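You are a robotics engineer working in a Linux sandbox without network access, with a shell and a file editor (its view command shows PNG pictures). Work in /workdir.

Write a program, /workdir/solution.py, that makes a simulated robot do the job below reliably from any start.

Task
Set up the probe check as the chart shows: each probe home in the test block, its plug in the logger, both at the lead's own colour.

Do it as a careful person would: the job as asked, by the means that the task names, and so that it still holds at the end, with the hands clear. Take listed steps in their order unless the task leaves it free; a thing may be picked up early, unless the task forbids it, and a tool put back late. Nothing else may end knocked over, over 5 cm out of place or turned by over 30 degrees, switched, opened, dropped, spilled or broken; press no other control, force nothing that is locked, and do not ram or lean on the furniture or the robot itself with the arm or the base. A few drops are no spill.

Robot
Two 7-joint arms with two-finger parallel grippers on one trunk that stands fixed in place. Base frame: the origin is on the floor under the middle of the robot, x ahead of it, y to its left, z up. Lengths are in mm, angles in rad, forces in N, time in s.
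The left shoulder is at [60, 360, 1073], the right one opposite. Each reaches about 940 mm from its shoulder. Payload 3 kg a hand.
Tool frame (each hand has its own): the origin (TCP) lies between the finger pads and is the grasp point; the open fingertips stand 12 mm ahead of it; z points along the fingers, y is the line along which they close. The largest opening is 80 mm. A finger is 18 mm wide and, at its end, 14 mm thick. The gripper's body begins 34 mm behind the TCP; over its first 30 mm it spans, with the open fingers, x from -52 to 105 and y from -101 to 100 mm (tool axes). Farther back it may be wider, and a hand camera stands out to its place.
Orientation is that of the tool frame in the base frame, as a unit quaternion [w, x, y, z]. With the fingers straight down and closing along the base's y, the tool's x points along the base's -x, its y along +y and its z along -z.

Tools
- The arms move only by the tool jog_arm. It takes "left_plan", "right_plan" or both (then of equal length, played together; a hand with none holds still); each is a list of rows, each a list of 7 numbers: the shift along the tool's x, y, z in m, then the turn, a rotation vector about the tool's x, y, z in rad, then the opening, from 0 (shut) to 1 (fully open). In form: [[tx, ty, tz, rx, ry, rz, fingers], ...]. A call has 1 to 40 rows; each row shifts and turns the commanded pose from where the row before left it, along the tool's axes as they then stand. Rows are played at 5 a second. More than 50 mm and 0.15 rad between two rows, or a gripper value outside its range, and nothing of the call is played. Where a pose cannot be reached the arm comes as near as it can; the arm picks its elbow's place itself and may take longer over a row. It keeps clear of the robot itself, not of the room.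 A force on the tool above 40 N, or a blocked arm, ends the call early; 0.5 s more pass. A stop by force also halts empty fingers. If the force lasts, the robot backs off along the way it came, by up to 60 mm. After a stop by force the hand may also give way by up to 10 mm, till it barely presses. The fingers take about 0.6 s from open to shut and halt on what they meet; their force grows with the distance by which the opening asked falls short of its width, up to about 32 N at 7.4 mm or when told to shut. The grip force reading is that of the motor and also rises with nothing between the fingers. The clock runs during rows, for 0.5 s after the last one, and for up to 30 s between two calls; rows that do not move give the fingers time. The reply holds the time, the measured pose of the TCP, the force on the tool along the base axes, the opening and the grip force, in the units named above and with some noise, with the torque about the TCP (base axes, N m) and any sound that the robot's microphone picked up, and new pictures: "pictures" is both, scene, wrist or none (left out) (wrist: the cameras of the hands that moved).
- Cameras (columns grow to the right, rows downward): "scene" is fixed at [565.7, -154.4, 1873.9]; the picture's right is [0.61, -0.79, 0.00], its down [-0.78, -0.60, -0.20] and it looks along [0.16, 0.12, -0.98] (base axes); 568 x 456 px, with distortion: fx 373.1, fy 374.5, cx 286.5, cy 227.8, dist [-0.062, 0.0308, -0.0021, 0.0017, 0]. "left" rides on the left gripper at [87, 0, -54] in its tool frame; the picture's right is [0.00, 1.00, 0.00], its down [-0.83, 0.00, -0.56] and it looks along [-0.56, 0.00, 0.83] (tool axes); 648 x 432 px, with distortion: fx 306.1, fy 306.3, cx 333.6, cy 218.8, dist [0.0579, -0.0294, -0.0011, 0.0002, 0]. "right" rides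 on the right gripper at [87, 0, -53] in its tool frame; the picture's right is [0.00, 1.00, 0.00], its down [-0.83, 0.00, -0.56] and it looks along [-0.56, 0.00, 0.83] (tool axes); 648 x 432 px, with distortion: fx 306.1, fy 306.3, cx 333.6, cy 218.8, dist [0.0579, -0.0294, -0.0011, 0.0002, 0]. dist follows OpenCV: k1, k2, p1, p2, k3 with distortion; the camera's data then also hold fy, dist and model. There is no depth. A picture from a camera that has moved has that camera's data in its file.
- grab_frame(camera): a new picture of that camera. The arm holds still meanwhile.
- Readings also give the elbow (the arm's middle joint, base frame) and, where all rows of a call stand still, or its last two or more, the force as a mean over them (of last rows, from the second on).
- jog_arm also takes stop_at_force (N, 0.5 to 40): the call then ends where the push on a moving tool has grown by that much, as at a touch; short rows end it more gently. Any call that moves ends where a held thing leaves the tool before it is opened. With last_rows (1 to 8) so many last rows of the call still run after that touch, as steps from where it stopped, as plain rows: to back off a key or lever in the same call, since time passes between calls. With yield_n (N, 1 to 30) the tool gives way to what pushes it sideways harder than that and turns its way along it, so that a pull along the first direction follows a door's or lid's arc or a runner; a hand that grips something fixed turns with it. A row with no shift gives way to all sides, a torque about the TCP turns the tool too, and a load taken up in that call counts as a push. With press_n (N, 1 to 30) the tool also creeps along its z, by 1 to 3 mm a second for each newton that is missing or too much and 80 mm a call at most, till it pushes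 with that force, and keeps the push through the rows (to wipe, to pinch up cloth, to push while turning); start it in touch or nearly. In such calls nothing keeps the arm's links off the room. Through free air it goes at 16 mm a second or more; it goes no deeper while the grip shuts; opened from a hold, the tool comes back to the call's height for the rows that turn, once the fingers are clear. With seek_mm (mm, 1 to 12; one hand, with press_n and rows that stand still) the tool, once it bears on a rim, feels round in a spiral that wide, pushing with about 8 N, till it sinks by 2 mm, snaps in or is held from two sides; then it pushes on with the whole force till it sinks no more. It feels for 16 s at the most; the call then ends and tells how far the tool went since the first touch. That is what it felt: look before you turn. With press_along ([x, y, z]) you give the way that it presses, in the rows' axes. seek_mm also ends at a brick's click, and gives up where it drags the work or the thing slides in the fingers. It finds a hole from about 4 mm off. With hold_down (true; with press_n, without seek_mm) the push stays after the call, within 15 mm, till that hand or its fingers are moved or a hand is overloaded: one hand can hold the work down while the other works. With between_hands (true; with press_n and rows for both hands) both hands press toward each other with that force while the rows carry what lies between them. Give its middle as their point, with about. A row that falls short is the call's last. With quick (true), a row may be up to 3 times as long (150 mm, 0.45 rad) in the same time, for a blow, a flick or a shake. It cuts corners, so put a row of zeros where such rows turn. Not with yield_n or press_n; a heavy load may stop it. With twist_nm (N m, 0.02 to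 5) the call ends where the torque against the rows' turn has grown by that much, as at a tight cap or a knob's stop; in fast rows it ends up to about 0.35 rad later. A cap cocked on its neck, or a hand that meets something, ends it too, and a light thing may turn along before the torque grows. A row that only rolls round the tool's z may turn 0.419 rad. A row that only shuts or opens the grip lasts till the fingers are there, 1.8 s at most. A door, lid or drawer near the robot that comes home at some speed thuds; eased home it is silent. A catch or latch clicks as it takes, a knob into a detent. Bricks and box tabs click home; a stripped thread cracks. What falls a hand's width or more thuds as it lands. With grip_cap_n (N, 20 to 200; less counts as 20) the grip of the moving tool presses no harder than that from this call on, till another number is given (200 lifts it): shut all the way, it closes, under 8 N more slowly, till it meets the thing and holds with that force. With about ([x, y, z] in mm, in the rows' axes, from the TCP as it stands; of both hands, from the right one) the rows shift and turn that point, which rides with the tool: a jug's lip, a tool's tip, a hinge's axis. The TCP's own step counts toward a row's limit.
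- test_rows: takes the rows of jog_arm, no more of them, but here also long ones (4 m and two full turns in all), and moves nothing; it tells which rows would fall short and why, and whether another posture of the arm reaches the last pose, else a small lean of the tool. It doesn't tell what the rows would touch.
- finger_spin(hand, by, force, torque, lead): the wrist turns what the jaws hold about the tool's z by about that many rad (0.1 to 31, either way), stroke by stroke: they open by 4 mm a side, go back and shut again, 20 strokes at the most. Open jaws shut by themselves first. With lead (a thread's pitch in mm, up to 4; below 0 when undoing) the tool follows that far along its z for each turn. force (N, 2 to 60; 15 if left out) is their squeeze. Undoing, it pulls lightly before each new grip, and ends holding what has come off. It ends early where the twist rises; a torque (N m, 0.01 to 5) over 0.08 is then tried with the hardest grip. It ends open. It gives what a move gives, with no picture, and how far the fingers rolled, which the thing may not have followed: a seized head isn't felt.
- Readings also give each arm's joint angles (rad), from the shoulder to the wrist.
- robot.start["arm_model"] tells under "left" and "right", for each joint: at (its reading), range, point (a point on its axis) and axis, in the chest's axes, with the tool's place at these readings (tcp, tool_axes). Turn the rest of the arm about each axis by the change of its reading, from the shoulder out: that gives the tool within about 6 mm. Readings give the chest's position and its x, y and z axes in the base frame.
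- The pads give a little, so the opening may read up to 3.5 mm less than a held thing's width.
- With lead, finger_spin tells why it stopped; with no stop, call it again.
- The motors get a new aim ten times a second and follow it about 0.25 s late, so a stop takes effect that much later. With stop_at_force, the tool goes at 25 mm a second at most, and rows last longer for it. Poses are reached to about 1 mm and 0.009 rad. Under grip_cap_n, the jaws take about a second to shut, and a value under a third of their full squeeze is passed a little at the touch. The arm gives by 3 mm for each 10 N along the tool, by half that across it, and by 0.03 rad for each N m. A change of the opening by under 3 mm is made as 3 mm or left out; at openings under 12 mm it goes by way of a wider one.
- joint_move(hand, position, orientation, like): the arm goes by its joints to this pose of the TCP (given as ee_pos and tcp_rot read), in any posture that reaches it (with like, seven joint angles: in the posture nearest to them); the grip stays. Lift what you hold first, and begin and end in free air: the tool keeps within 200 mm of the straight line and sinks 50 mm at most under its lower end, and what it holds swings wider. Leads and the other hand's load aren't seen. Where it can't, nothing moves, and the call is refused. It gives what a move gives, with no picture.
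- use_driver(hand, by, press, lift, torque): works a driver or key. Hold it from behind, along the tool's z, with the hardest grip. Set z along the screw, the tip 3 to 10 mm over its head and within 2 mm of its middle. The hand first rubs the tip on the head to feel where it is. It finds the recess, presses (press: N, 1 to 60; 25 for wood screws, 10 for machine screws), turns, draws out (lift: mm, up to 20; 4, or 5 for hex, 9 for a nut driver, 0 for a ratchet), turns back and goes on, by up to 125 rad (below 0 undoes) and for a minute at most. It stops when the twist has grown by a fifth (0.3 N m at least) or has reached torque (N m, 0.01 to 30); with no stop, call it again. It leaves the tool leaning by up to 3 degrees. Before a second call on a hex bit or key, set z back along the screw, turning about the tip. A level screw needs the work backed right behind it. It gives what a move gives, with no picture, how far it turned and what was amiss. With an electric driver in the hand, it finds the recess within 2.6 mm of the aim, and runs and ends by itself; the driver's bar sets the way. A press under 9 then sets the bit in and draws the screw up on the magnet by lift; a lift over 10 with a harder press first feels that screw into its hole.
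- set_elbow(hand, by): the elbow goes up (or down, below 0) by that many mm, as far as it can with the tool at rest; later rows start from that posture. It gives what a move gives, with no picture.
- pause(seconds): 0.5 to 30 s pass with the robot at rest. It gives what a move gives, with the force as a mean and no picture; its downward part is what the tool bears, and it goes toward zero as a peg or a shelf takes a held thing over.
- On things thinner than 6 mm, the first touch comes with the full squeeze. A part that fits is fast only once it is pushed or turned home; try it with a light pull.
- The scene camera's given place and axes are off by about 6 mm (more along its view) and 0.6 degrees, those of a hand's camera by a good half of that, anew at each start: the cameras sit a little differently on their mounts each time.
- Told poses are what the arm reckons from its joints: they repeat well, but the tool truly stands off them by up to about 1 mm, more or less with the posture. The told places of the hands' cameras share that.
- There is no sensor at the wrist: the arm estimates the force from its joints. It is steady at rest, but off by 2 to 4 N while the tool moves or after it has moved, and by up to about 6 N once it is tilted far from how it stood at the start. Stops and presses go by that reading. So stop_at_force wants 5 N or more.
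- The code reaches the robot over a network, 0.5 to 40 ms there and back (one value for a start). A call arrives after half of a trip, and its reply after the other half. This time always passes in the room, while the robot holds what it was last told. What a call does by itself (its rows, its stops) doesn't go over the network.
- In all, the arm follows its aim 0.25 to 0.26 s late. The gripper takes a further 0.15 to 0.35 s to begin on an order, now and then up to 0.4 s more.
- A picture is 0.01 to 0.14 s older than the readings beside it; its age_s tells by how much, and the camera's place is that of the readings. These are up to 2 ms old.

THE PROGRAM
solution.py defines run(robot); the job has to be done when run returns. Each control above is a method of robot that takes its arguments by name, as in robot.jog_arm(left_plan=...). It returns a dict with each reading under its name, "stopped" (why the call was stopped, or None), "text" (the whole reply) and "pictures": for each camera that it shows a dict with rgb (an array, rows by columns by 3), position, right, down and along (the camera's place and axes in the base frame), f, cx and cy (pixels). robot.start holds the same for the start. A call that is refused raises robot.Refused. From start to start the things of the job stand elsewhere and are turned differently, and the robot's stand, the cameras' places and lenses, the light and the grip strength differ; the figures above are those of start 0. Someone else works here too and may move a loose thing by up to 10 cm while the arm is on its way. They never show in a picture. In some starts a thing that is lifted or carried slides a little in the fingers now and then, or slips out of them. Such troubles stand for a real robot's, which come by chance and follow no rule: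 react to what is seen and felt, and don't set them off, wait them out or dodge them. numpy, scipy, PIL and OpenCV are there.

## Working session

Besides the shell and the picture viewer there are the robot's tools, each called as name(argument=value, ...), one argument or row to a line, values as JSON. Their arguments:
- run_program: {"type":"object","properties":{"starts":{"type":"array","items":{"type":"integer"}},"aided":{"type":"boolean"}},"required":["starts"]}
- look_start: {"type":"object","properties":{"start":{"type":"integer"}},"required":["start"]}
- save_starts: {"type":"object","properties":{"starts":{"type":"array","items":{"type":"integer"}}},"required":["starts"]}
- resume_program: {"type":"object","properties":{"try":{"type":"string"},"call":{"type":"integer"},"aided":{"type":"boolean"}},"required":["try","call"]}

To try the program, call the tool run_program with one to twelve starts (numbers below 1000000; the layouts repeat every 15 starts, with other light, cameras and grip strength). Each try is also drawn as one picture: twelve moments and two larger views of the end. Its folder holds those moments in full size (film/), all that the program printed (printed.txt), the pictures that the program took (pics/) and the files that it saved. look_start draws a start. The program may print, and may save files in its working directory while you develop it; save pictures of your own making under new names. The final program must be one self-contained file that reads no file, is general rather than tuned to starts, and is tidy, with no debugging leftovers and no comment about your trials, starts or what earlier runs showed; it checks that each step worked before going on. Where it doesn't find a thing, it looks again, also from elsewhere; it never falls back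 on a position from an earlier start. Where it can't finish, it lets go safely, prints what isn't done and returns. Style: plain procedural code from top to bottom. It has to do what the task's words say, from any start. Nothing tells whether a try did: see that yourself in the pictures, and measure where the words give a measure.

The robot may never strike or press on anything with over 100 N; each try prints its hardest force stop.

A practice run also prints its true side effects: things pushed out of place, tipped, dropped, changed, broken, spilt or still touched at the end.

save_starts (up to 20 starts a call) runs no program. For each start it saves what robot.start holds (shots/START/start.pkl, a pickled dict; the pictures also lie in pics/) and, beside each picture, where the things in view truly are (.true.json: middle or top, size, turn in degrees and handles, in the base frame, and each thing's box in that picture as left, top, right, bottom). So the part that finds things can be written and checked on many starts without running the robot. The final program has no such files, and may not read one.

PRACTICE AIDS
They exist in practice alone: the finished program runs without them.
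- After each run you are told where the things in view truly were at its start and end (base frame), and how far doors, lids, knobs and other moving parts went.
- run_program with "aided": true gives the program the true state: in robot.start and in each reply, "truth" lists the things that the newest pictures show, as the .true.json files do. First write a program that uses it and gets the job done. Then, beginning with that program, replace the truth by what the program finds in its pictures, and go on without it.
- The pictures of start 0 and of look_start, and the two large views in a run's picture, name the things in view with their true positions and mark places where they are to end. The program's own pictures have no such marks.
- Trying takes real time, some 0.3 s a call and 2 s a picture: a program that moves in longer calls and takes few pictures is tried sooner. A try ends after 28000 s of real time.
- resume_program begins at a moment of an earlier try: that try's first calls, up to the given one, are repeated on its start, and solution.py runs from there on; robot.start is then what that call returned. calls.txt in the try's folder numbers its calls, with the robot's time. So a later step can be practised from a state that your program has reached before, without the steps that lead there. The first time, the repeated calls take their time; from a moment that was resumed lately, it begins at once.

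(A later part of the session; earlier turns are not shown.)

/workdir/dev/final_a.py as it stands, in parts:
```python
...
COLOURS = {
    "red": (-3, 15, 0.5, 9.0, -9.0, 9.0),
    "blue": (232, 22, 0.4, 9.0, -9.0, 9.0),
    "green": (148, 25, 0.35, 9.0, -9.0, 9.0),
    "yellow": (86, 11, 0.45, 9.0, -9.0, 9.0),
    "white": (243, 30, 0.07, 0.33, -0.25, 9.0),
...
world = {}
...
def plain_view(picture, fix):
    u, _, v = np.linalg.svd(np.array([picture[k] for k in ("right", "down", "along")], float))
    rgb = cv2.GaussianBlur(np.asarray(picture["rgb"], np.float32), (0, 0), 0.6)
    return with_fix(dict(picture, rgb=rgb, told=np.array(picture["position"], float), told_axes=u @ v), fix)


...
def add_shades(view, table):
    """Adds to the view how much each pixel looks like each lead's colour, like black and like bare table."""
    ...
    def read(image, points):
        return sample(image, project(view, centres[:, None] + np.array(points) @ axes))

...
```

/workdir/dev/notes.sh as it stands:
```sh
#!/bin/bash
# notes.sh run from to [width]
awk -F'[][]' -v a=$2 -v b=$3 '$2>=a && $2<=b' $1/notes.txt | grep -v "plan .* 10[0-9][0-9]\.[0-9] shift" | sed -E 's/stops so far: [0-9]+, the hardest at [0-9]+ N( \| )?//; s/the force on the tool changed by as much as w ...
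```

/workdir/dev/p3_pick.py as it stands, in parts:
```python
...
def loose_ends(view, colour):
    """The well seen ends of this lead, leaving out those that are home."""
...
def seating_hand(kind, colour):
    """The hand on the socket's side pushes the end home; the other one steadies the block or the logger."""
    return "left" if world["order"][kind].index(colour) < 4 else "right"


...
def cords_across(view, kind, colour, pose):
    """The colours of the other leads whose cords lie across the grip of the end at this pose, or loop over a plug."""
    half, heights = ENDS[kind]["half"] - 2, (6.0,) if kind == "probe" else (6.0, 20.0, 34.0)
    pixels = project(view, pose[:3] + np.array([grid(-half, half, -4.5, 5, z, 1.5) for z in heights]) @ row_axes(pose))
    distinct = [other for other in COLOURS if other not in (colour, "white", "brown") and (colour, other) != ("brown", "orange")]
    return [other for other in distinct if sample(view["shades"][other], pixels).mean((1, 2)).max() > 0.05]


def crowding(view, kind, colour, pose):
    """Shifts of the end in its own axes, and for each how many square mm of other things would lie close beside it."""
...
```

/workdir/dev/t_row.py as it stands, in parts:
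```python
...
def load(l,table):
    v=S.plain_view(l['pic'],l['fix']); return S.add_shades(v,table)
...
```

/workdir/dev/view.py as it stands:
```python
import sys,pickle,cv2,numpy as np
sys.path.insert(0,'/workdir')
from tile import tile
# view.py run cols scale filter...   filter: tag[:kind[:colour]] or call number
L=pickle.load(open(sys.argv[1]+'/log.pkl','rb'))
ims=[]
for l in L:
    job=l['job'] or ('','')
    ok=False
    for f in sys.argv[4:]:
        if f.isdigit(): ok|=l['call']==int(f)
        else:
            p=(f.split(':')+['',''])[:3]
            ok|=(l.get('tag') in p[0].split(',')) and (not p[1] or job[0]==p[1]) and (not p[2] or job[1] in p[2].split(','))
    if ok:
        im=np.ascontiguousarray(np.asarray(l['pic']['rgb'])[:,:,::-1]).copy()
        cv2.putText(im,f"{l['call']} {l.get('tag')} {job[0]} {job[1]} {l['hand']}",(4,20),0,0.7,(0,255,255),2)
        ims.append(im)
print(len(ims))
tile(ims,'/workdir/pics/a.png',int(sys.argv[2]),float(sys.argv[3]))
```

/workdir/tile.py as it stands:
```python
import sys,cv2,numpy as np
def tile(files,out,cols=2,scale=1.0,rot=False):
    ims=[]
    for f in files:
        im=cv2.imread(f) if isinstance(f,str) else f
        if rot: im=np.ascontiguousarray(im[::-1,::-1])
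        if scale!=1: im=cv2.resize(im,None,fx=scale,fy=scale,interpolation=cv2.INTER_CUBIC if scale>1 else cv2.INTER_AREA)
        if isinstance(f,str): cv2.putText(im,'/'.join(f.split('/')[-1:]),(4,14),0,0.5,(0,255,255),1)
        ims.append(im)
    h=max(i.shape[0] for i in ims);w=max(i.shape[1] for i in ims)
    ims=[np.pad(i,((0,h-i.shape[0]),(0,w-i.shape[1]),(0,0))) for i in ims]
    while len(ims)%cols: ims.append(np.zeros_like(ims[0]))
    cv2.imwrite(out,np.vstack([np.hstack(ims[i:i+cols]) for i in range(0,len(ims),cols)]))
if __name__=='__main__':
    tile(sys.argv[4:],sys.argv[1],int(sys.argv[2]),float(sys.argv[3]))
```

```bash
cd /workdir && dev/notes.sh runs/031_start90 518 575 230; python dev/view.py runs/031_start90 3 0.8 520 521 522 523 524 525 526 527 528 529 530 531 532 533 534 535 536 537 538 539 540
```

```text
[518] l 1252.9 [720.6 41.6 882.2] [2. 11.9 -0.1] err [0.3 0.3 0.4] F [1.6, 1.8, 0.1] o 50.0 
[518] row (([0.02, -0.14, 0.07, 0.]), 294)
[518] in socket green plug -0.5 [0. 0.] [737.35 41.74 820.12] 0.86
[518] ===== plug white 1252.9
[519] l 1256.6 [389. 449.2 1029.6] [-0.1 0.3 -0.1] err [-1. -0.8 -0.4] F [2.8, -0.2, 1.6] o 50.0 
[520] r 1259.5 [639.3 -252.5 970.3] [0.1 -11.8 0.1] err [-0.7 0.9 0.3] F [0.4, 1.2, -1.6] o 80.0 
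[520] ! places [('whi', 264), ('bro', 286), ('pur', 305), ('ora', 352)] white []
[520] plan left 21.6 shift -5.0 slant 0 [-39. 24. 0.] open 23 depth 10.1 room 10 spare 13 True
[520] plan right 0.0 shift -2.5 slant 0 [-39. 12. 0.] open 23 depth 8.4 room 29 spare 198 True
[521] r 1268.1 [620.2 -264. 838.8] [-38.4 11.9 -0.2] err [0.1 -0.3 1.] F [2.2, 0.5, -1.7] o 30.2 
[521] hover [639.74 -279.8 746.4 -0.66 0.]
[521] plan left 24.6 shift -5.0 slant 0 [-38. 24. 0.] open 23 depth 10.1 room 10 spare 9 True
[521] plan right 2.5 shift -2.5 slant 0 [-38. 12. 0.] open 23 depth 8.4 room 29 spare 202 True
[521] crowd 167.0 []
[521] ! aside 167.0 [-10. -15. 0.] 4.0 [39.6 39.6]
[522] r 1274.8 [637.2 -278.2 816.9] [-37.9 -0. 0.] err [-0.6 0.1 0.3] F [-0.5, 1.7, -1.0] o 23.2 
[523] r 1276.2 [638.1 -278. 777.9] [-37.4 -0. 0.] err [0.3 0.3 -0.7] F [-1.3, 0.9, -2.1] o 23.2 
[524] r 1277.9 [638. -278.6 757.] [-37.4 -0. 0.] err [0.2 -0.3 0.4] F [1.7, -0.8, -1.7] o 23.2 
[525] r 1280.0 [637.8 -278.8 757.] [-37.4 -0. 0.] err F [-0.4, -0.8, -0.9] o 12.4 
[526] r 1282.4 [627.3 -292.9 757.4] [-37.9 0.1 0.] err [-0.3 0.2 -0.2] F [1.2, 1.2, -0.9] o 12.8 
[527] r 1283.9 [627.3 -293. 757.4] [-37.9 0.1 0.] err F [0.2, 0.4, -0.5] o 21.8 
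[528] r 1285.3 [627.4 -293. 807.] [-37.9 -0. 0.] err [0.2 -0. -0.4] F [0.7, -0.2, -1.4] o 21.8 
[528] plan left 23.3 shift -5.0 slant -15 [-53. 24. 0.] open 28 depth 10.1 room 10 spare 6 True
[528] plan right 0.0 shift -2.5 slant 0 [-38. 12. 0.] open 23 depth 8.4 room 29 spare 206 True
[529] r 1289.8 [611.5 -281.1 837.9] [-37.5 12. -0.] err [-0.7 0.2 0.1] F [1.4, 0.6, -1.7] o 29.8 
[529] hover [626.63 -294.66 746.4 -0.67 0.]
[529] plan left 24.6 shift -5.0 slant 0 [-38. 24. 0.] open 23 depth 10.1 room 10 spare 7 True
[529] plan right 2.3 shift -5.0 slant 0 [-38. 12. 0.] open 23 depth 8.4 room 29 spare 203 True
[530] r 1294.6 [612.5 -283.3 813.6] [-38. 12. 0.] err [1. -0.6 0.3] F [0.7, 1.6, -0.5] o 22.8 
[531] r 1295.9 [617.5 -287.2 775.6] [-38.5 12. 0.1] err [-0.2 0.4 -0.5] F [1.0, 0.1, -1.0] o 22.8 
[532] r 1297.7 [621.4 -289.7 755.5] [-38.5 12. 0.1] err [0.1 0.8 0.9] F [0.7, -0.7, -1.2] o 22.8 
[533] r 1303.8 [621.5 -289.7 755.4] [-38.5 12. 0.1] err F [0.9, -1.0, -1.1] o 13.0 
[533] ! refused True 13.0
[534] r 1305.5 [621.5 -289.7 755.5] [-38.5 12. 0.1] err F [0.9, -0.6, -1.3] o 22.9 
[535] r 1306.9 [613. -284.3 803.8] [-38.5 12. 0.1] err [-0.3 -1. -0.6] F [0.6, 0.7, -2.9] o 22.9 
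[535] plan left 22.5 shift -5.0 slant 0 [-38. 24. 0.] open 23 depth 10.1 room 10 spare 7 True
[535] plan right 0.0 shift -2.5 slant 0 [-38. 12. 0.] open 23 depth 8.4 room 29 spare 203 True
[536] r 1311.0 [636.7 -294.8 940.7] [0.1 -10. 0.] err [0.1 -0.1 0.7] F [0.5, 0.0, -1.0] o 22.9 
[537] r 1312.8 [636.8 -294.6 940.4] [0.2 -10.1 0.] err F [0.2, -0.2, -0.8] o 79.4 
[537] plan left 22.1 shift -5.0 slant 0 [-42. 24. 0.] open 23 depth 10.1 room 10 spare 9 True
[537] plan right 0.0 shift -2.5 slant 0 [-42. 12. 0.] open 23 depth 8.4 room 29 spare 194 True
[538] r 1318.4 [606.2 -280.2 837.7] [-41.6 12.1 0.1] err [-0.4 0.3 -0.1] F [1.6, -0.6, -1.1] o 30.1 
[538] hover [625.1 -296.8 746.4 -0.69 0.]
[538] plan left 24.2 shift -5.0 slant 0 [-40. 24. 0.] open 23 depth 10.1 room 10 spare 6 True
[538] plan right 1.7 shift -2.5 slant 0 [-40. 12. 0.] open 23 depth 8.4 room 29 spare 200 True
[538] crowd 136.0 []
[538] ! aside 136.0 [-3. -17. 0.] 5.0 [39.6 39.6]
[539] r 1324.3 [623.2 -295.2 816.8] [-39.6 -0.1 0.2] err [0. 0. 0.2] F [-0.1, 0.9, -1.8] o 23.2 
[540] r 1325.6 [623.6 -295.6 778.3] [-39.6 0.3 -0.] err [0.4 -0.4 -0.3] F [1.0, 1.7, -1.5] o 23.2 
[541] r 1327.4 [622.9 -294.8 756.7] [-39.6 -0.3 0.1] err [-0.3 0.4 0.1] F [0.5, 0.1, 1.1] o 23.2 
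[542] r 1333.5 [622.9 -294.8 756.5] [-39.2 -0.3 0.1] err F [0.9, 0.5, -0.1] o 12.4 
[543] r 1335.9 [619.9 -312. 757.9] [-39.7 -0. -0.3] err [0.1 -0.1 0.3] F [-0.2, 0.7, -1.0] o 12.2 
[544] r 1337.4 [620. -312. 757.8] [-39.7 -0. -0.3] err F [-0.1, 0.8, -0.5] o 22.2 
[545] r 1338.8 [619.2 -312.2 807.3] [-39.7 -0. -0.3] err [-1. -0.4 -0.5] F [0.2, -0.3, -2.1] o 22.2 
[545] plan right 0.0 shift -2.5 slant 0 [-40. 12. 0.] open 23 depth 8.4 room 29 spare 205 True
[546] r 1343.4 [605.9 -299. 838.7] [-39.5 12.2 -0.] err [1.1 0.5 0.9] F [0.5, 1.2, -1.0] o 30.2 
[546] hover [620.56 -315.21 746.4 -0.77 0.]
[546] plan right 3.0 shift -2.5 slant 15 [-29. 12. 0.] open 28 depth 8.4 room 29 spare 237 True
[547] r 1347.9 [606.2 -306.3 813.] [-29. 12.1 -0.1] err [-0.1 0.3 -0.3] F [1.3, 1.3, 0.0] o 27.2 
[548] r 1349.2 [612.5 -310.4 775.9] [-29.1 11.7 0.1] err [-0.7 0. -0.2] F [0.9, 1.1, -0.8] o 27.2 
[549] r 1351.0 [617.8 -312.7 754.9] [-29.1 12.1 -0.2] err [0.6 -0.1 0.3] F [1.0, 0.3, -1.4] o 27.2 
[550] r 1352.7 [617.7 -312.6 754.9] [-29.1 12.1 -0.2] err F [1.0, 0.4, -1.5] o 12.2 
[551] r 1354.8 [613.7 -311. 814.] [-29.1 12.1 -0.2] err [-0.4 -0.5 -0.5] F [0.1, 1.2, -2.1] o 12.2 
[551] hold [-0.24 0.14 10.56] yaw -0.13 pitch 12.62 share 0.89
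[552] r 1361.2 [694.1 -25.1 895.5] [1.8 12.7 0.1] err [0.9 -1.2 0.7] F [0.5, 0.6, -2.3] o 12.2 
[552] row (([0.31, 0.31, -0.47, -0.]), 288)
[552] hold [0.48 -0.14 8.91] yaw -0.34 pitch 12.68 share 0.87
[552] steady [776.09 119.23 883.35] 142 0 28 86.77102332783545
[553] l 1365.9 [775.6 125.5 892.6] [2.1 -0.2 -42.8] err [-0.3 0.3 -0.8] F [2.4, 2.5, 1.7] o 0.0 
[554] l 1367.8 [776.7 119.1 883.1] [1.6 0.1 -42.5] err [0.6 -0.1 5.7] F [2.4, 3.6, 2.0] o 0.0 stopped in row 6 (left hand): TOUCH
[555] l 1369.8 [776.4 119.2 882.8] [1.7 0.8 -42.7] err F [4.7, 2.3, 25.9] o 0.0 
[556] r 1373.5 [710.3 -22.5 827.2] [2.2 12.6 0.2] err [0.7 0.3 -0.6] F [0.9, 0.3, -0.9] H[4.7, 2.2, 25.9] o 12.2 
[556] row (([0.42, 0.14, -0.15, -0.]), 136)
[556] hold [0.21 -0.14 9.35] yaw -0.18 pitch 12.53 share 0.91
[556] offset [-14.32 0.23 -0.8] 0.1
[557] r 1375.8 [716.3 -22.2 828.] [2.3 12.6 0.2] err [-0.3 0.3 -0.] F [0.8, 1.0, -1.9] H[4.7, 2.4, 25.9] o 12.4 
[557] row (([0.03, -0.07, -0.02, 0.]), 135)
[557] hold [0.23 -0.14 9.33] yaw -0.27 pitch 12.23 share 0.94
[557] offset [-8.38 0.42 0.16] 0.4
[558] r 1377.4 [719.9 -22.5 827.8] [2.3 12.6 0.2] err [0.2 -0. -0.] F [2.1, 1.4, -1.8] H[4.9, 2.1, 25.9] o 12.4 
[558] offset [-4.79 -0.01 -0.04]
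[559] r 1378.4 [723. -22.1 828.2] [2.2 12.6 0.3] err [0.3 0.3 0.4] F [0.6, 0.5, -2.1] H[4.6, 2.3, 26.1] o 12.4 
[559] offset [-1.68 0.25 0.36]
[560] r 1380.1 [729.2 -21.6 826.9] [2.3 12.4 0.2] err [-1.5 0.4 -1.1] F [-2.8, 0.4, -2.5] H[4.7, 2.3, 26.0] o 13.0 
[560] row (([0.16, -0.35, -0.16, 0.]), 136)
[560] hold [0.33 -0.59 8.33] yaw -0.73 pitch 12.61 share 1.0
[560] entered [4.03 0.25 -0.11]
[561] r 1381.6 [729.2 -21.6 826.8] [2.3 12.4 0.2] err [0. 0. -0.] F [-2.6, 0.4, -2.5] H[4.6, 2.5, 25.9] o 13.1 
[562] r 1382.5 [730.9 -21.5 826.8] [2.3 12.3 0.2] err [-1.3 -0. 0.] F [-5.6, 0.2, -2.4] H[5.0, 2.2, 25.6] o 13.0 
[563] r 1383.5 [734.1 -21.4 827.1] [2.3 12.3 0.2] err [0.2 -0. 0.3] F [-5.1, -0.6, -3.6] H[4.9, 2.3, 25.9] o 12.7 
[564] r 1384.4 [735.5 -21.4 826.9] [2.3 12.2 0.2] err [-1.6 -0.1 -0.1] F [-10.1, -1.6, -2.5] H[5.2, 2.3, 25.4] o 13.0 
[565] r 1385.4 [739.6 -21.3 826.3] [2.3 12.3 0.2] err [1.1 -0. -0.6] F [-7.8, -0.4, -1.8] H[5.1, 2.5, 25.8] o 13.0 heard: snap | 
[565] pushed [14.41 0.18 -0.77]
[566] r 1387.1 [739.7 -21.1 826.3] [2.3 12.4 0.2] err F [0.8, 0.5, -0.4] H[4.5, 2.5, 26.0] o 19.0 
[567] l 1389.2 [770.8 179.9 954.7] [1.7 -0.2 -42.6] err [-2.8 -0.3 -14.2] F [-0.7, 1.1, 0.9] o 0.0 
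[568] r 1390.6 [729.1 -22.2 874.7] [2.3 12.3 0.2] err [-0.3 -0.8 -0.1] F [1.9, 0.4, -0.6] o 19.0 
[569] l 1394.5 [389.7 449.7 1028.2] [0.3 0.2 -0.] err [-0.3 -0.3 -1.8] F [2.6, 0.9, 1.6] o 0.0 
[570] r 1395.8 [724. -22.6 881.3] [2. 12.1 -0.1] err [0.6 0.2 0.3] F [1.0, -1.7, -2.9] o 49.9 
[570] row (([-0.25, 0.55, 0.17, -0.]), 309)
[570] in socket white plug 0.5 [0. 0.] [739.21 -21.68 819.48] 0.77
[570] ===== plug brown 1395.8
[571] r 1399.0 [640.4 -253.2 969.7] [0.2 -12.1 0.1] err [0.4 0.2 -0.3] F [1.2, 0.0, -1.5] o 79.9 
[571] ! places [('bro', 286), ('pur', 305), ('ora', 352)] brown []
[571] plan right 0.0 shift -2.5 slant 0 [-38. 12. 0.] open 23 depth 8.4 room 29 spare 197 True
[572] r 1406.7 [666.2 -287.4 838.] [-37.7 12. -0.4] err [-0.6 -0.5 0.2] F [1.7, -0.6, -0.3] o 30.0 
[573] r 1409.3 [692.4 -299.3 920.] [0.1 -10. 0.4] err [0.2 -0.6 0.] F [-0.1, 0.2, -0.6] o 30.0 
[574] r 1411.1 [692.3 -299.4 919.9] [0.1 -10. 0.4] err F [-0.1, 0.2, -0.8] o 80.0 
[574] plan right 0.0 shift -2.5 slant 0 [-38. 12. 0.] open 23 depth 8.4 room 29 spare 197 True
[575] r 1414.4 [694.1 -300.4 939.6] [-0. -9.9 -0.1] err [-0.1 -0.2 -0.4] F [-0.2, 1.1, -2.9] o 80.0 
5
```

View /workdir/pics/a.png

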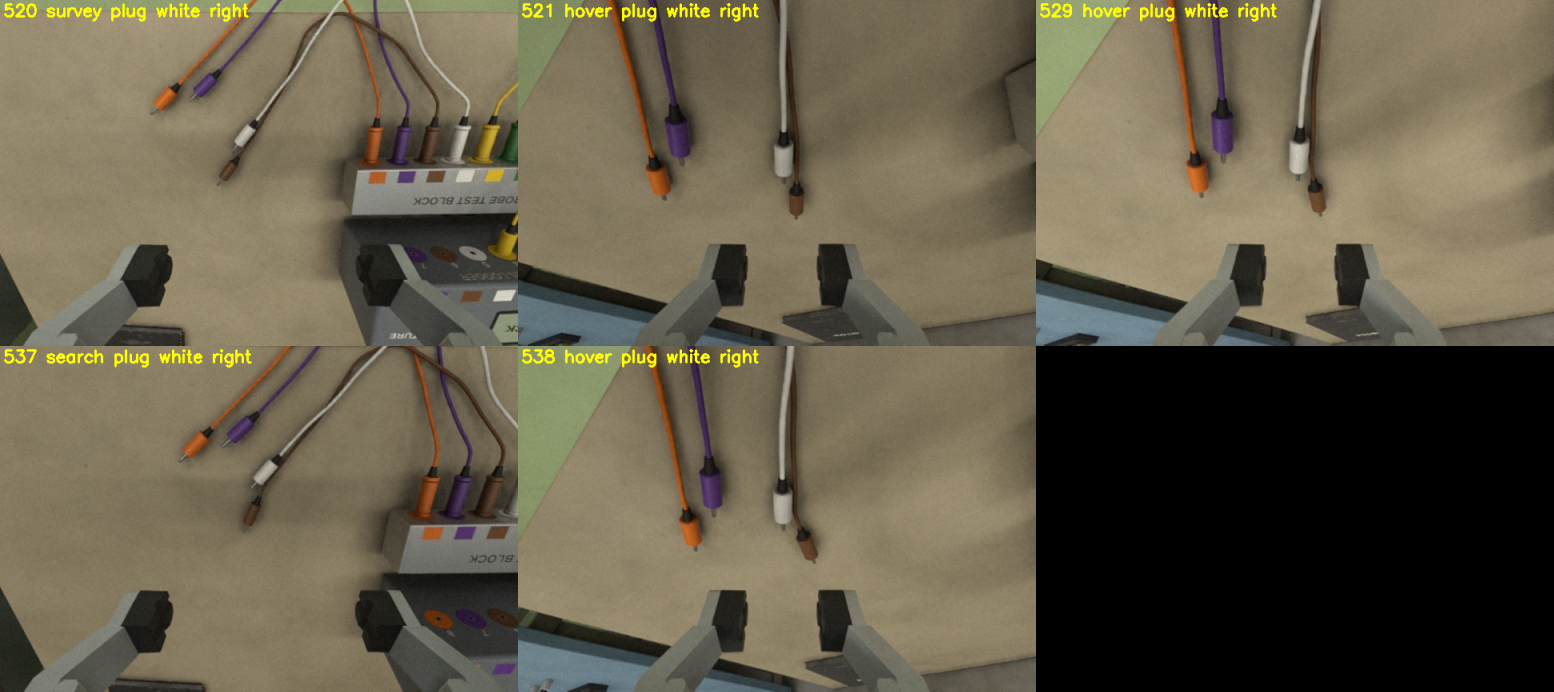

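```bash
cd /workdir && dev/notes.sh runs/031_start90 273 300 200 | grep -v "plan \|row (\|hold \[" ; cat dev/t_spots.py | head -50
```

```text
[273] r 642.0 [626.5 -61.4 825.1] [0.9 11.8 0.4] err [-0.4 0.3 0.7] F [1.0, -0.9, -1.4] o 49.6 
[273] in socket brown probe -1.5 [0. 0.] [645.13 -61.5 761.63] 1.07
[273] ===== probe white 642.0
[274] r 645.0 [639.6 -252. 971.7] [0.1 -11.7 -0.5] err [-0.4 1.1 1.7] F [0.3, 1.3, -1.7] o 79.6 
[275] r 651.1 [389.4 -448.9 1030.2] [-0.1 0.5 0.2] err [-0.6 1.1 0.2] F [1.1, 1.1, -2.0] o 79.6 
[276] l 655.6 [857.5 242.6 838.6] [-49. 18.2 0.2] err [0.1 -1.9 2.6] F [1.7, 0.3, 1.3] o 30.0 
[276] hover [876.11 220.44 747.3 5.12 0.]
[276] crowd 0.0 []
[277] l 658.5 [863.1 236.1 812.4] [-51.7 17.8 0.2] err [-0.3 0. 0.1] F [0.0, 0.6, 1.2] o 30.0 
[278] l 659.9 [870.9 227.3 776.2] [-51.6 18. -0.1] err [0.2 0.4 0.1] F [1.0, 0.9, 1.9] o 30.0 
[279] l 661.6 [874.9 222.1 754.9] [-51.6 17.8 -0.1] err [-0. 0.6 -0.3] F [1.3, 0.1, 2.3] o 30.0 
[280] l 663.4 [875. 221.7 755.5] [-51.8 18.3 -0.1] err F [2.3, 0.7, 4.4] o 12.7 
[281] l 665.5 [871.2 225.9 814.3] [-51.8 18.4 -0.2] err [0.1 -0.8 -0.2] F [-1.3, -0.4, 0.2] o 12.6 
[281] spot [650. -218. 743.] 3.0
[282] l 672.9 [834.4 236.9 1239.4] [-9. 44.1 0.3] err [0. -1.7 -0.6] F [1.1, -0.7, -1.1] o 12.6 
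[283] l 680.6 [684.8 -281. 1240.5] [-45.7 52.8 -0.1] err [-2.2 0.6 0.5] F [0.7, 1.6, -1.2] o 12.6 
[284] l 684.4 [615.2 -233.2 1070.2] [-46.8 47.7 -0.2] err [0.6 -0.5 0.2] F [-0.9, 0.3, -1.3] o 12.6 
[285] l 687.7 [563.3 -28.8 889.6] [0. 12.2 -0.1] err [0.3 0.7 -0.4] F [1.8, -0.1, 0.6] o 12.6 
[286] l 689.5 [522.3 -32.4 893.6] [0. -0.1 0.1] err [0.3 -0.4 0.6] F [-0.3, 1.6, -0.5] o 12.6 
[286] rest 2.1 [566. -34. 747.3 0.02 0.]
[287] l 694.0 [566.3 -33.8 785.] [1.3 17.6 -0.1] err [0.7 0.1 -0.5] F [0.7, -0.6, 1.1] o 12.6 
[288] l 695.9 [565.2 -33.9 755.3] [0.8 17.6 -0.1] err [-0.4 0. -0.2] F [0.7, -0.1, 1.0] o 12.6 
[289] l 697.5 [565.2 -33.9 755.3] [0.8 17.6 -0.1] err F [0.8, -0.1, 0.9] o 22.6 
[290] l 698.8 [550.5 -33.1 802.9] [0.8 17.6 -0.1] err [0.4 0.9 -0.1] F [-0.9, -0.1, -1.6] o 22.6 
[291] l 705.5 [389.7 447.2 1033.] [-0.1 -0.2 -0.] err [-0.3 -2.8 3.] F [0.8, 0.4, 0.7] o 22.6 
[292] l 707.3 [389.8 447.2 1033.] [-0.1 -0.1 -0.] err F [2.0, 1.1, 1.8] o 22.6 
[292] ! posture -0.759 -0.145
[293] r 711.2 [547.6 -35.4 836.8] [1. 11.7 0.] err [-0.2 -1.1 -1.] F [0.1, 1.5, -1.1] o 30.1 
[293] hover [565.07 -27.31 747.3 0.03 0.]
[293] crowd 0.0 []
[294] r 717.8 [551.9 -27.7 813.3] [1.5 11.7 -0.] err [-0.1 -0. 0.] F [1.0, 0.7, -1.6] o 24.1 
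[295] r 719.1 [559.9 -27.2 776.4] [2.1 12.4 -0.1] err [-0. 0.3 0.3] F [0.8, 1.7, -1.3] o 24.1 
[296] r 720.9 [564.6 -27.5 754.2] [1.5 12.1 0.3] err [0.1 -0.2 -0.4] F [1.3, 1.5, -0.5] o 24.1 
[297] r 722.6 [564.8 -27.5 754.4] [1.5 11.8 0.1] err F [1.4, 1.1, -1.5] o 12.6 
[298] r 724.7 [560.2 -27.7 813.5] [1.5 11.8 0.1] err [-0.5 -0.1 -0.5] F [0.9, 1.5, -0.3] o 12.6 
[299] r 728.0 [576.1 -30.9 835.4] [1.2 11.5 -0.1] err [0.2 0. 0.5] F [-0.3, 1.3, -2.1] o 12.6 
[299] steady [679.53 113.07 804.09] 150 0 18 167.1131091890494
[300] l 732.4 [679.3 119.4 813.9] [1.2 -0.1 -43.1] err [-0.1 0.3 -0.2] F [-0.4, 0.7, -2.1] o 0.0 
import pickle,glob,sys,numpy as np,re,cv2
src=''.join(open(f'dev/{n}.py').read() for n in('p1_look','p2_move','p3_pick','p4_seat'))
exec('\n'.join(l for l in src.split('\n') if not l.endswith('#DEBUG')))
res={}
for run in sys.argv[1:]:
    try: S=pickle.load(open(run+'/state.pkl','rb'))
    except Exception as e: continue
    W=[pickle.loads(S[k]) for k in sorted(S)]
    first=[w for w in W if w['job'][0]=='plug']
    if not first: continue
    first=first[0]
    notes=open(run+'/notes.txt').read()
    row=first['rows']['probe']
    for m in re.finditer(r'===== probe (\w+)(.*?)(?======)',notes,re.S):
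        c=m.group(1); s=re.findall(r'spot \[ *([-\d.]+) +([-\d.]+)',m.group(2))
        if not s or ('plug',c) not in first['ends']: continue
        s=np.array([*map(float,s[-1]),0]); e=first['ends']['plug',c]
        a=row_axes(row)@(s-row[:3]); b=row_axes(row)@(e[:3]-row[:3])
        side=1 if c in('red','blue','green','yellow') else -1
        res.setdefault(c,[]).append((run[5:],a[0],side*a[1],b[0]-a[0],side*(b[1]-a[1]),side*(e[3]-row[3])/DEG))
for c,v in res.items():
    print(c)
    print('   ',' '.join(f"({x[1]:.0f},{x[2]:.0f})+({x[3]:.0f},{x[4]:.0f}){x[5]:.0f}" for x in v))
    d=np.array([x[3:] for x in v]); print('    median',np.median(d,0).round(),'std',d.std(0).round())
```

```bash
cd /workdir && python dev/t_spots.py runs/031_* runs/029_* runs/026_* 2>&1 | cut -c1-900
```

```text
orange
    (-84,302)+(0,-28)32 (-77,385)+(-8,10)-296 (-87,295)+(4,-10)35 (-108,387)+(3,-24)-298 (-58,317)+(21,-11)17 (-76,381)+(2,-30)49 (-90,282)+(-5,26)43 (-83,380)+(-14,7)-294 (-106,387)+(-1,-4)-295 (-59,384)+(-6,-15)52 (-87,291)+(1,-25)34 (-82,380)+(-10,4)-296 (-80,358)+(-4,31)-297 (-79,358)+(-5,-16)52 (-93,281)+(-0,20)47 (-87,296)+(3,-4)38 (-84,356)+(5,32)-302 (-99,326)+(-1,-16)45 (-77,356)+(-3,-19)49 (-61,358)+(-14,-10)44 (-70,357)+(-9,-15)52 (-81,291)+(18,-7)26 (-92,332)+(-8,-18)41 (-79,355)+(-7,31)-297
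    median [ -2. -10.  35.] std [  8.  19. 159.]
purple
    (-93,344)+(17,18)36 (-68,263)+(-1,8)37 (-60,231)+(-1,-2)21 (-113,221)+(4,-1)36 (-65,370)+(21,17)35 (-76,255)+(-13,49)51 (-82,230)+(-9,-7)28 (-78,258)+(-1,-8)35 (-112,221)+(15,15)45 (-62,282)+(15,23)42 (-100,336)+(18,23)43 (-80,254)+(-5,29)44 (-70,262)+(-2,-5)33 (-71,250)+(-7,45)49 (-80,218)+(-18,7)31 (-57,229)+(1,-9)24 (-77,256)+(11,8)32 (-102,216)+(16,16)41 (-77,234)+(-5,-7)29 (-66,264)+(13,6)31 (-67,251)+(1,-4)43 (-78,213)+(21,8)6 (-85,246)+(9,45)50 (-76,253)+(-7,51)46
    median [ 1.  8. 36.] std [11. 19. 10.]
green
    (-114,279)+(15,11)63 (-81,319)+(1,-11)56 (-54,322)+(5,-18)50 (-99,321)+(5,-18)55 (-23,310)+(20,-125)-37 (-65,319)+(2,-20)51 (-88,320)+(7,-16)53 (-73,322)+(4,-14)51 (-98,321)+(3,-14)59 (-80,293)+(4,35)58 (-93,296)+(-2,12)41 (-64,322)+(3,-20)49 (-92,308)+(5,-9)47 (-70,296)+(-1,-10)46 (-86,296)+(13,-1)40 (-63,297)+(0,-6)36 (-77,298)+(-0,-4)38 (-101,296)+(8,-8)50 (-10,211)+(-19,-15)6 (-80,290)+(14,-11)46 (-81,219)+(22,7)30 (-102,293)+(5,11)48 (-69,292)+(-22,-21)79 (-64,295)+(6,-13)45
    median [  5. -11.  49.] std [10. 27. 21.]
yellow
    (-79,158)+(1,12)29 (-79,235)+(-9,-14)48 (-60,212)+(16,3)34 (-41,261)+(-45,-46)44 (-159,271)+(2,-19)60 (-67,211)+(3,-3)37 (-25,262)+(-6,-2)50 (-66,210)+(-6,2)40 (-42,261)+(-18,-21)39 (-61,242)+(-4,-3)47 (-67,169)+(-9,9)42 (-65,214)+(2,1)36 (-83,218)+(-2,-5)47 (-70,210)+(-11,14)46 (-23,235)+(-2,-1)38 (-62,211)+(8,-10)31 (-66,208)+(1,0)37 (-42,233)+(-37,-29)39 (-94,240)+(4,6)55 (-32,217)+(-4,-3)31 (-1,199)+(-11,20)55 (-67,176)+(10,16)56 (-46,190)+(-1,55)44 (-65,201)+(3,3)40
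    median [-2. -0. 41.] std [13. 19.  8.]
red
    (-74,382)+(14,-12)55 (-70,381)+(25,-23)47 (-41,383)+(26,-32)42 (-67,381)+(17,-16)48 (-128,366)+(-46,-32)84 (-54,382)+(22,-22)47 (-76,381)+(-15,17)50 (-57,384)+(-8,-3)58 (-49,377)+(8,-14)37 (-2,358)+(3,-20)41 (-42,394)+(27,-17)56 (-52,383)+(-24,3)62 (-12,340)+(21,-15)49 (-59,358)+(11,-13)43 (-5,335)+(9,-12)44 (9,336)+(10,-17)39 (-6,340)+(24,-7)49 (-34,347)+(3,-9)26 (-62,358)+(28,-13)43 (-78,356)+(-43,35)65 (-66,357)+(19,-15)49 (-33,364)+(20,-17)52 (-67,356)+(18,-16)47 (-58,359)+(28,-33)45
    median [ 15. -15.  47.] std [21. 14. 11.]
brown
    (-10,301)+(8,-9)50 (2,296)+(-0,-7)44 (-7,294)+(5,-14)33 (-41,313)+(33,-19)44 (36,292)+(-0,-11)40 (-5,297)+(20,-9)39 (-15,306)+(7,-13)51 (-11,298)+(8,-5)45 (-57,317)+(36,-18)53 (30,284)+(-4,-6)34 (-13,299)+(14,-4)39 (-1,293)+(17,-5)38 (6,268)+(2,4)40 (-3,270)+(6,-2)38 (-15,279)+(12,-0)41 (3,264)+(3,-9)34 (7,265)+(10,1)39 (-19,281)+(29,-10)34 (-18,277)+(18,-3)39 (20,262)+(-0,5)33 (5,267)+(8,-3)41 (7,266)+(-4,13)38 (1,271)+(10,3)31 (-7,271)+(19,2)35
    median [ 8. -5. 39.] std [11.  7.  6.]
white
    (-41,192)+(0,-0)34 (-13,210)+(12,-0)32 (-12,189)+(13,0)23 (-62,177)+(5,56)47 (-23,191)+(12,1)26 (-17,204)+(0,-0)36 (31,247)+(-73,-57)28 (-16,206)+(5,3)26 (-64,181)+(-2,50)47 (14,212)+(-29,-24)18 (-52,190)+(-12,38)38 (-20,204)+(-13,-11)22 (-4,200)+(8,1)22 (-9,195)+(-4,41)41 (12,217)+(-21,-16)25 (-7,186)+(-15,69)34 (-7,196)+(-9,57)40 (-57,175)+(-1,-4)-306 (-26,189)+(-6,-7)19 (13,204)+(-1,-4)15 (-4,193)+(7,3)20 (-30,174)+(-10,-8)39 (10,203)+(-14,-33)11 (-15,200)+(-15,57)39
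    median [-3.  0. 27.] std [17. 31. 68.]
blue
    (-26,262)+(0,0)36 (-26,220)+(0,0)35 (18,214)+(8,9)41 (-21,262)+(-43,1)35 (-83,263)+(-16,4)59 (-23,246)+(18,2)43 (-58,159)+(-3,47)34 (-43,257)+(-8,9)37 (2,238)+(-57,-28)24 (-14,201)+(-19,62)52 (-5,275)+(-0,2)35 (-3,228)+(14,4)31 (-21,216)+(-5,-2)20 (-13,221)+(-15,-4)43 (-53,156)+(-8,36)45 (11,220)+(-6,-3)30 (-2,216)+(-25,7)38 (-12,253)+(-40,-19)33 (-38,245)+(1,-1)29 (4,184)+(-10,1)16 (-67,269)+(6,-6)35 (-0,260)+(-31,-21)33 (-38,183)+(-17,2)24 (4,221)+(-30,1)52
    median [-8.  1. 35.] std [18. 19. 10.]
```

```bash
cd /workdir && cat dev/t_order.py; cat dev/ed.py
```

```text
import pickle,glob,sys,numpy as np,re,cv2
src=''.join(open(f'dev/{n}.py').read() for n in('p1_look','p2_move','p3_pick','p4_seat'))
exec('\n'.join(l for l in src.split('\n') if not l.endswith('#DEBUG')))
for n,w in sorted(pickle.load(open('/tmp/layouts.pkl','rb')).items()):
    world.update(w); waiting=list(COLOURS); o=[]
    while waiting:
        c=next_probe(waiting); waiting.remove(c); o.append(c)
    print(n,o)
def sub(path, old, new):
    s=open(path).read()
    assert s.count(old)==1, (path, old[:60], s.count(old))
    open(path,'w').write(s.replace(old,new))
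def block(path, first, last, new):
    s=open(path).read()
    i=s.index(first); j=s.index(last,i) if last else len(s)
    open(path,'w').write(s[:i]+new+s[j:])
p1,p2,p3,p4=('dev/p1_look.py','dev/p2_move.py','dev/p3_pick.py','dev/p4_seat.py')
```

```bash
cd /workdir && cat > dev/t_next.py <<'EOF'
import pickle,glob,sys,numpy as np,re,cv2
src=''.join(open(f'dev/{n}.py').read() for n in('p1_look','p2_move','p3_pick','p4_seat'))
exec('\n'.join(l for l in src.split('\n') if not l.endswith('#DEBUG')))
for run in sys.argv[1:]:
    try: L=pickle.load(open(run+'/log.pkl','rb'))
    except Exception: continue
    notes=open(run+'/notes.txt').read()
    print(run)
    seen=set()
    for e in L:
        if e.get('tag')!='survey' or not e['job'] or e['job'][0] not in('plug','survey'): continue
        world.update(rows=e['rows'],order=e['order'],home=list(e['home']),ends={})
        v=add_shades(plain_view(e['pic'],e['fix']),e['table'])
        out=[]
        for c in reversed(COLOURS):
            if ('plug',c) in e['home'] or seating_hand('plug',c)!=e['hand']: continue
            ends=[x for x in loose_ends(v,c) if x['kind']=='plug']
            if not ends: out.append(c+':?'); continue
            p=ends[0]['pose']
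            out.append(f"{c}:{crowding(v,'plug',c,p)[1][70,70]:.0f}{cords_across(v,'plug',c,p) or ''}")
        print('  ',e['call'],' '.join(out))
EOF
python dev/t_next.py runs/031_* runs/029_* runs/026_start8* 2>&1 | cut -c1-200
```

```text
runs/031_start102
   386 yellow:0 green:83 blue:0 red:0
   412 green:150['red'] blue:0 red:0
   438 green:147 red:0
   464 green:0
   491 orange:0 purple:0 brown:0 white:0
   519 orange:0 purple:0 brown:0
   545 orange:0 purple:0
   575 orange:0
runs/031_start76
   387 yellow:0 green:137['red'] blue:0 red:0
   413 yellow:0 green:143['red'] red:0
   439 green:138['red'] red:0
   465 green:0
   492 orange:0 purple:0 brown:0 white:0
   518 orange:0 purple:0 brown:0
   544 orange:0 purple:0
   570 orange:0
runs/031_start79
   370 yellow:101 green:131 blue:0 red:0
   396 yellow:65 green:133 red:0
   431 green:179 red:0
   457 green:0
   484 orange:0 purple:110 brown:0 white:0
   510 orange:0 purple:118 brown:0
   536 orange:0 purple:0
   562 orange:0
runs/031_start81
   372 yellow:90 green:129['red'] blue:27 red:0
   398 yellow:11 green:133['red'] red:0
   424 green:76 red:0
   450 green:0
   478 orange:0 purple:111 brown:0 white:140
   512 orange:0 purple:114 brown:0
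   538 orange:0 purple:0
   564 orange:0
runs/031_start87
   476 yellow:61 green:0 blue:0 red:0
   521 green:0 blue:0 red:?
   547 blue:0 red:?
   573 red:?
   921 orange:0 purple:0 brown:0 white:0
   947 orange:0 purple:0 brown:0
   973 orange:0 purple:0
   999 orange:0
   1032 red:?
runs/031_start90
   415 yellow:206['blue'] green:0 blue:0 red:0
   441 yellow:0 green:0 red:0
   467 green:166 red:0
   493 green:0
   520 orange:0 purple:0 brown:0 white:150
   571 orange:0 purple:0 brown:?
   871 orange:8 purple:223 brown:0
   897 orange:0 brown:0
   930 brown:0
runs/029_start78
   389 yellow:0 green:0 blue:77 red:0
   390 yellow:? green:? blue:? red:?
   392 orange:0 purple:35 brown:0 white:0
   393 orange:? purple:? brown:118 white:?
runs/029_start80
   385 yellow:0 green:0 blue:0 red:0
   386 yellow:? green:? blue:? red:?
   388 orange:0 purple:0 brown:0 white:0
   389 orange:? purple:? brown:0 white:17
runs/029_start81
   403 yellow:0 green:81['red'] blue:0 red:0
   404 yellow:? green:? blue:? red:92
   406 orange:0 purple:55 brown:0 white:139
   407 orange:? purple:? brown:1 white:?
runs/029_start84
   395 yellow:192 green:0 blue:38 red:0
   396 yellow:? green:? blue:? red:0
   398 orange:0 purple:0 brown:0 white:0
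   399 orange:? purple:? brown:0 white:318
runs/029_start87
   399 yellow:0 green:0 blue:0 red:0
   400 yellow:? green:? blue:85 red:?
   402 orange:0 purple:0 brown:0 white:108
   403 orange:? purple:? brown:0 white:282
runs/029_start90
   449 yellow:119 green:0 blue:0 red:0
   450 yellow:? green:? blue:0 red:?
   452 orange:0 purple:0 brown:0 white:0
   453 orange:? purple:? brown:0 white:?
runs/026_start80
   373 yellow:177['blue'] green:0 blue:29 red:0
   374 yellow:? green:? blue:? red:0
   376 orange:0 purple:0 brown:69 white:177
   377 orange:? purple:? brown:74 white:214
runs/026_start81
   370 yellow:125 green:105 blue:40 red:0
   371 yellow:? green:? blue:? red:6
   373 orange:0 purple:30 brown:0 white:0
   374 orange:? purple:? brown:0 white:?
runs/026_start83
   370 yellow:24 green:0 blue:0 red:0
   371 yellow:? green:? blue:? red:?
   373 orange:0 purple:43 brown:0 white:0
   374 orange:? purple:? brown:0 white:70
runs/026_start84
   378 yellow:0 green:0 blue:0 red:0
   379 yellow:? green:? blue:20 red:?
   381 orange:0 purple:0 brown:0 white:0
   382 orange:? purple:? brown:0 white:43
runs/026_start86
   365 yellow:0 green:0 blue:0 red:0
   366 yellow:69 green:? blue:? red:?
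   368 orange:0 purple:0 brown:0 white:0
   369 orange:? purple:? brown:0 white:0
runs/026_start87
   392 yellow:0 green:0 blue:1 red:0
   393 yellow:? green:? blue:? red:83
   395 orange:0 purple:67 brown:0 white:0
   396 orange:? purple:? brown:0 white:277
runs/026_start89
   388 yellow:0 green:51 blue:0 red:0
   389 yellow:? green:? blue:? red:?
   391 orange:0 purple:0 brown:0 white:0
   392 orange:? purple:? brown:0 white:0
```

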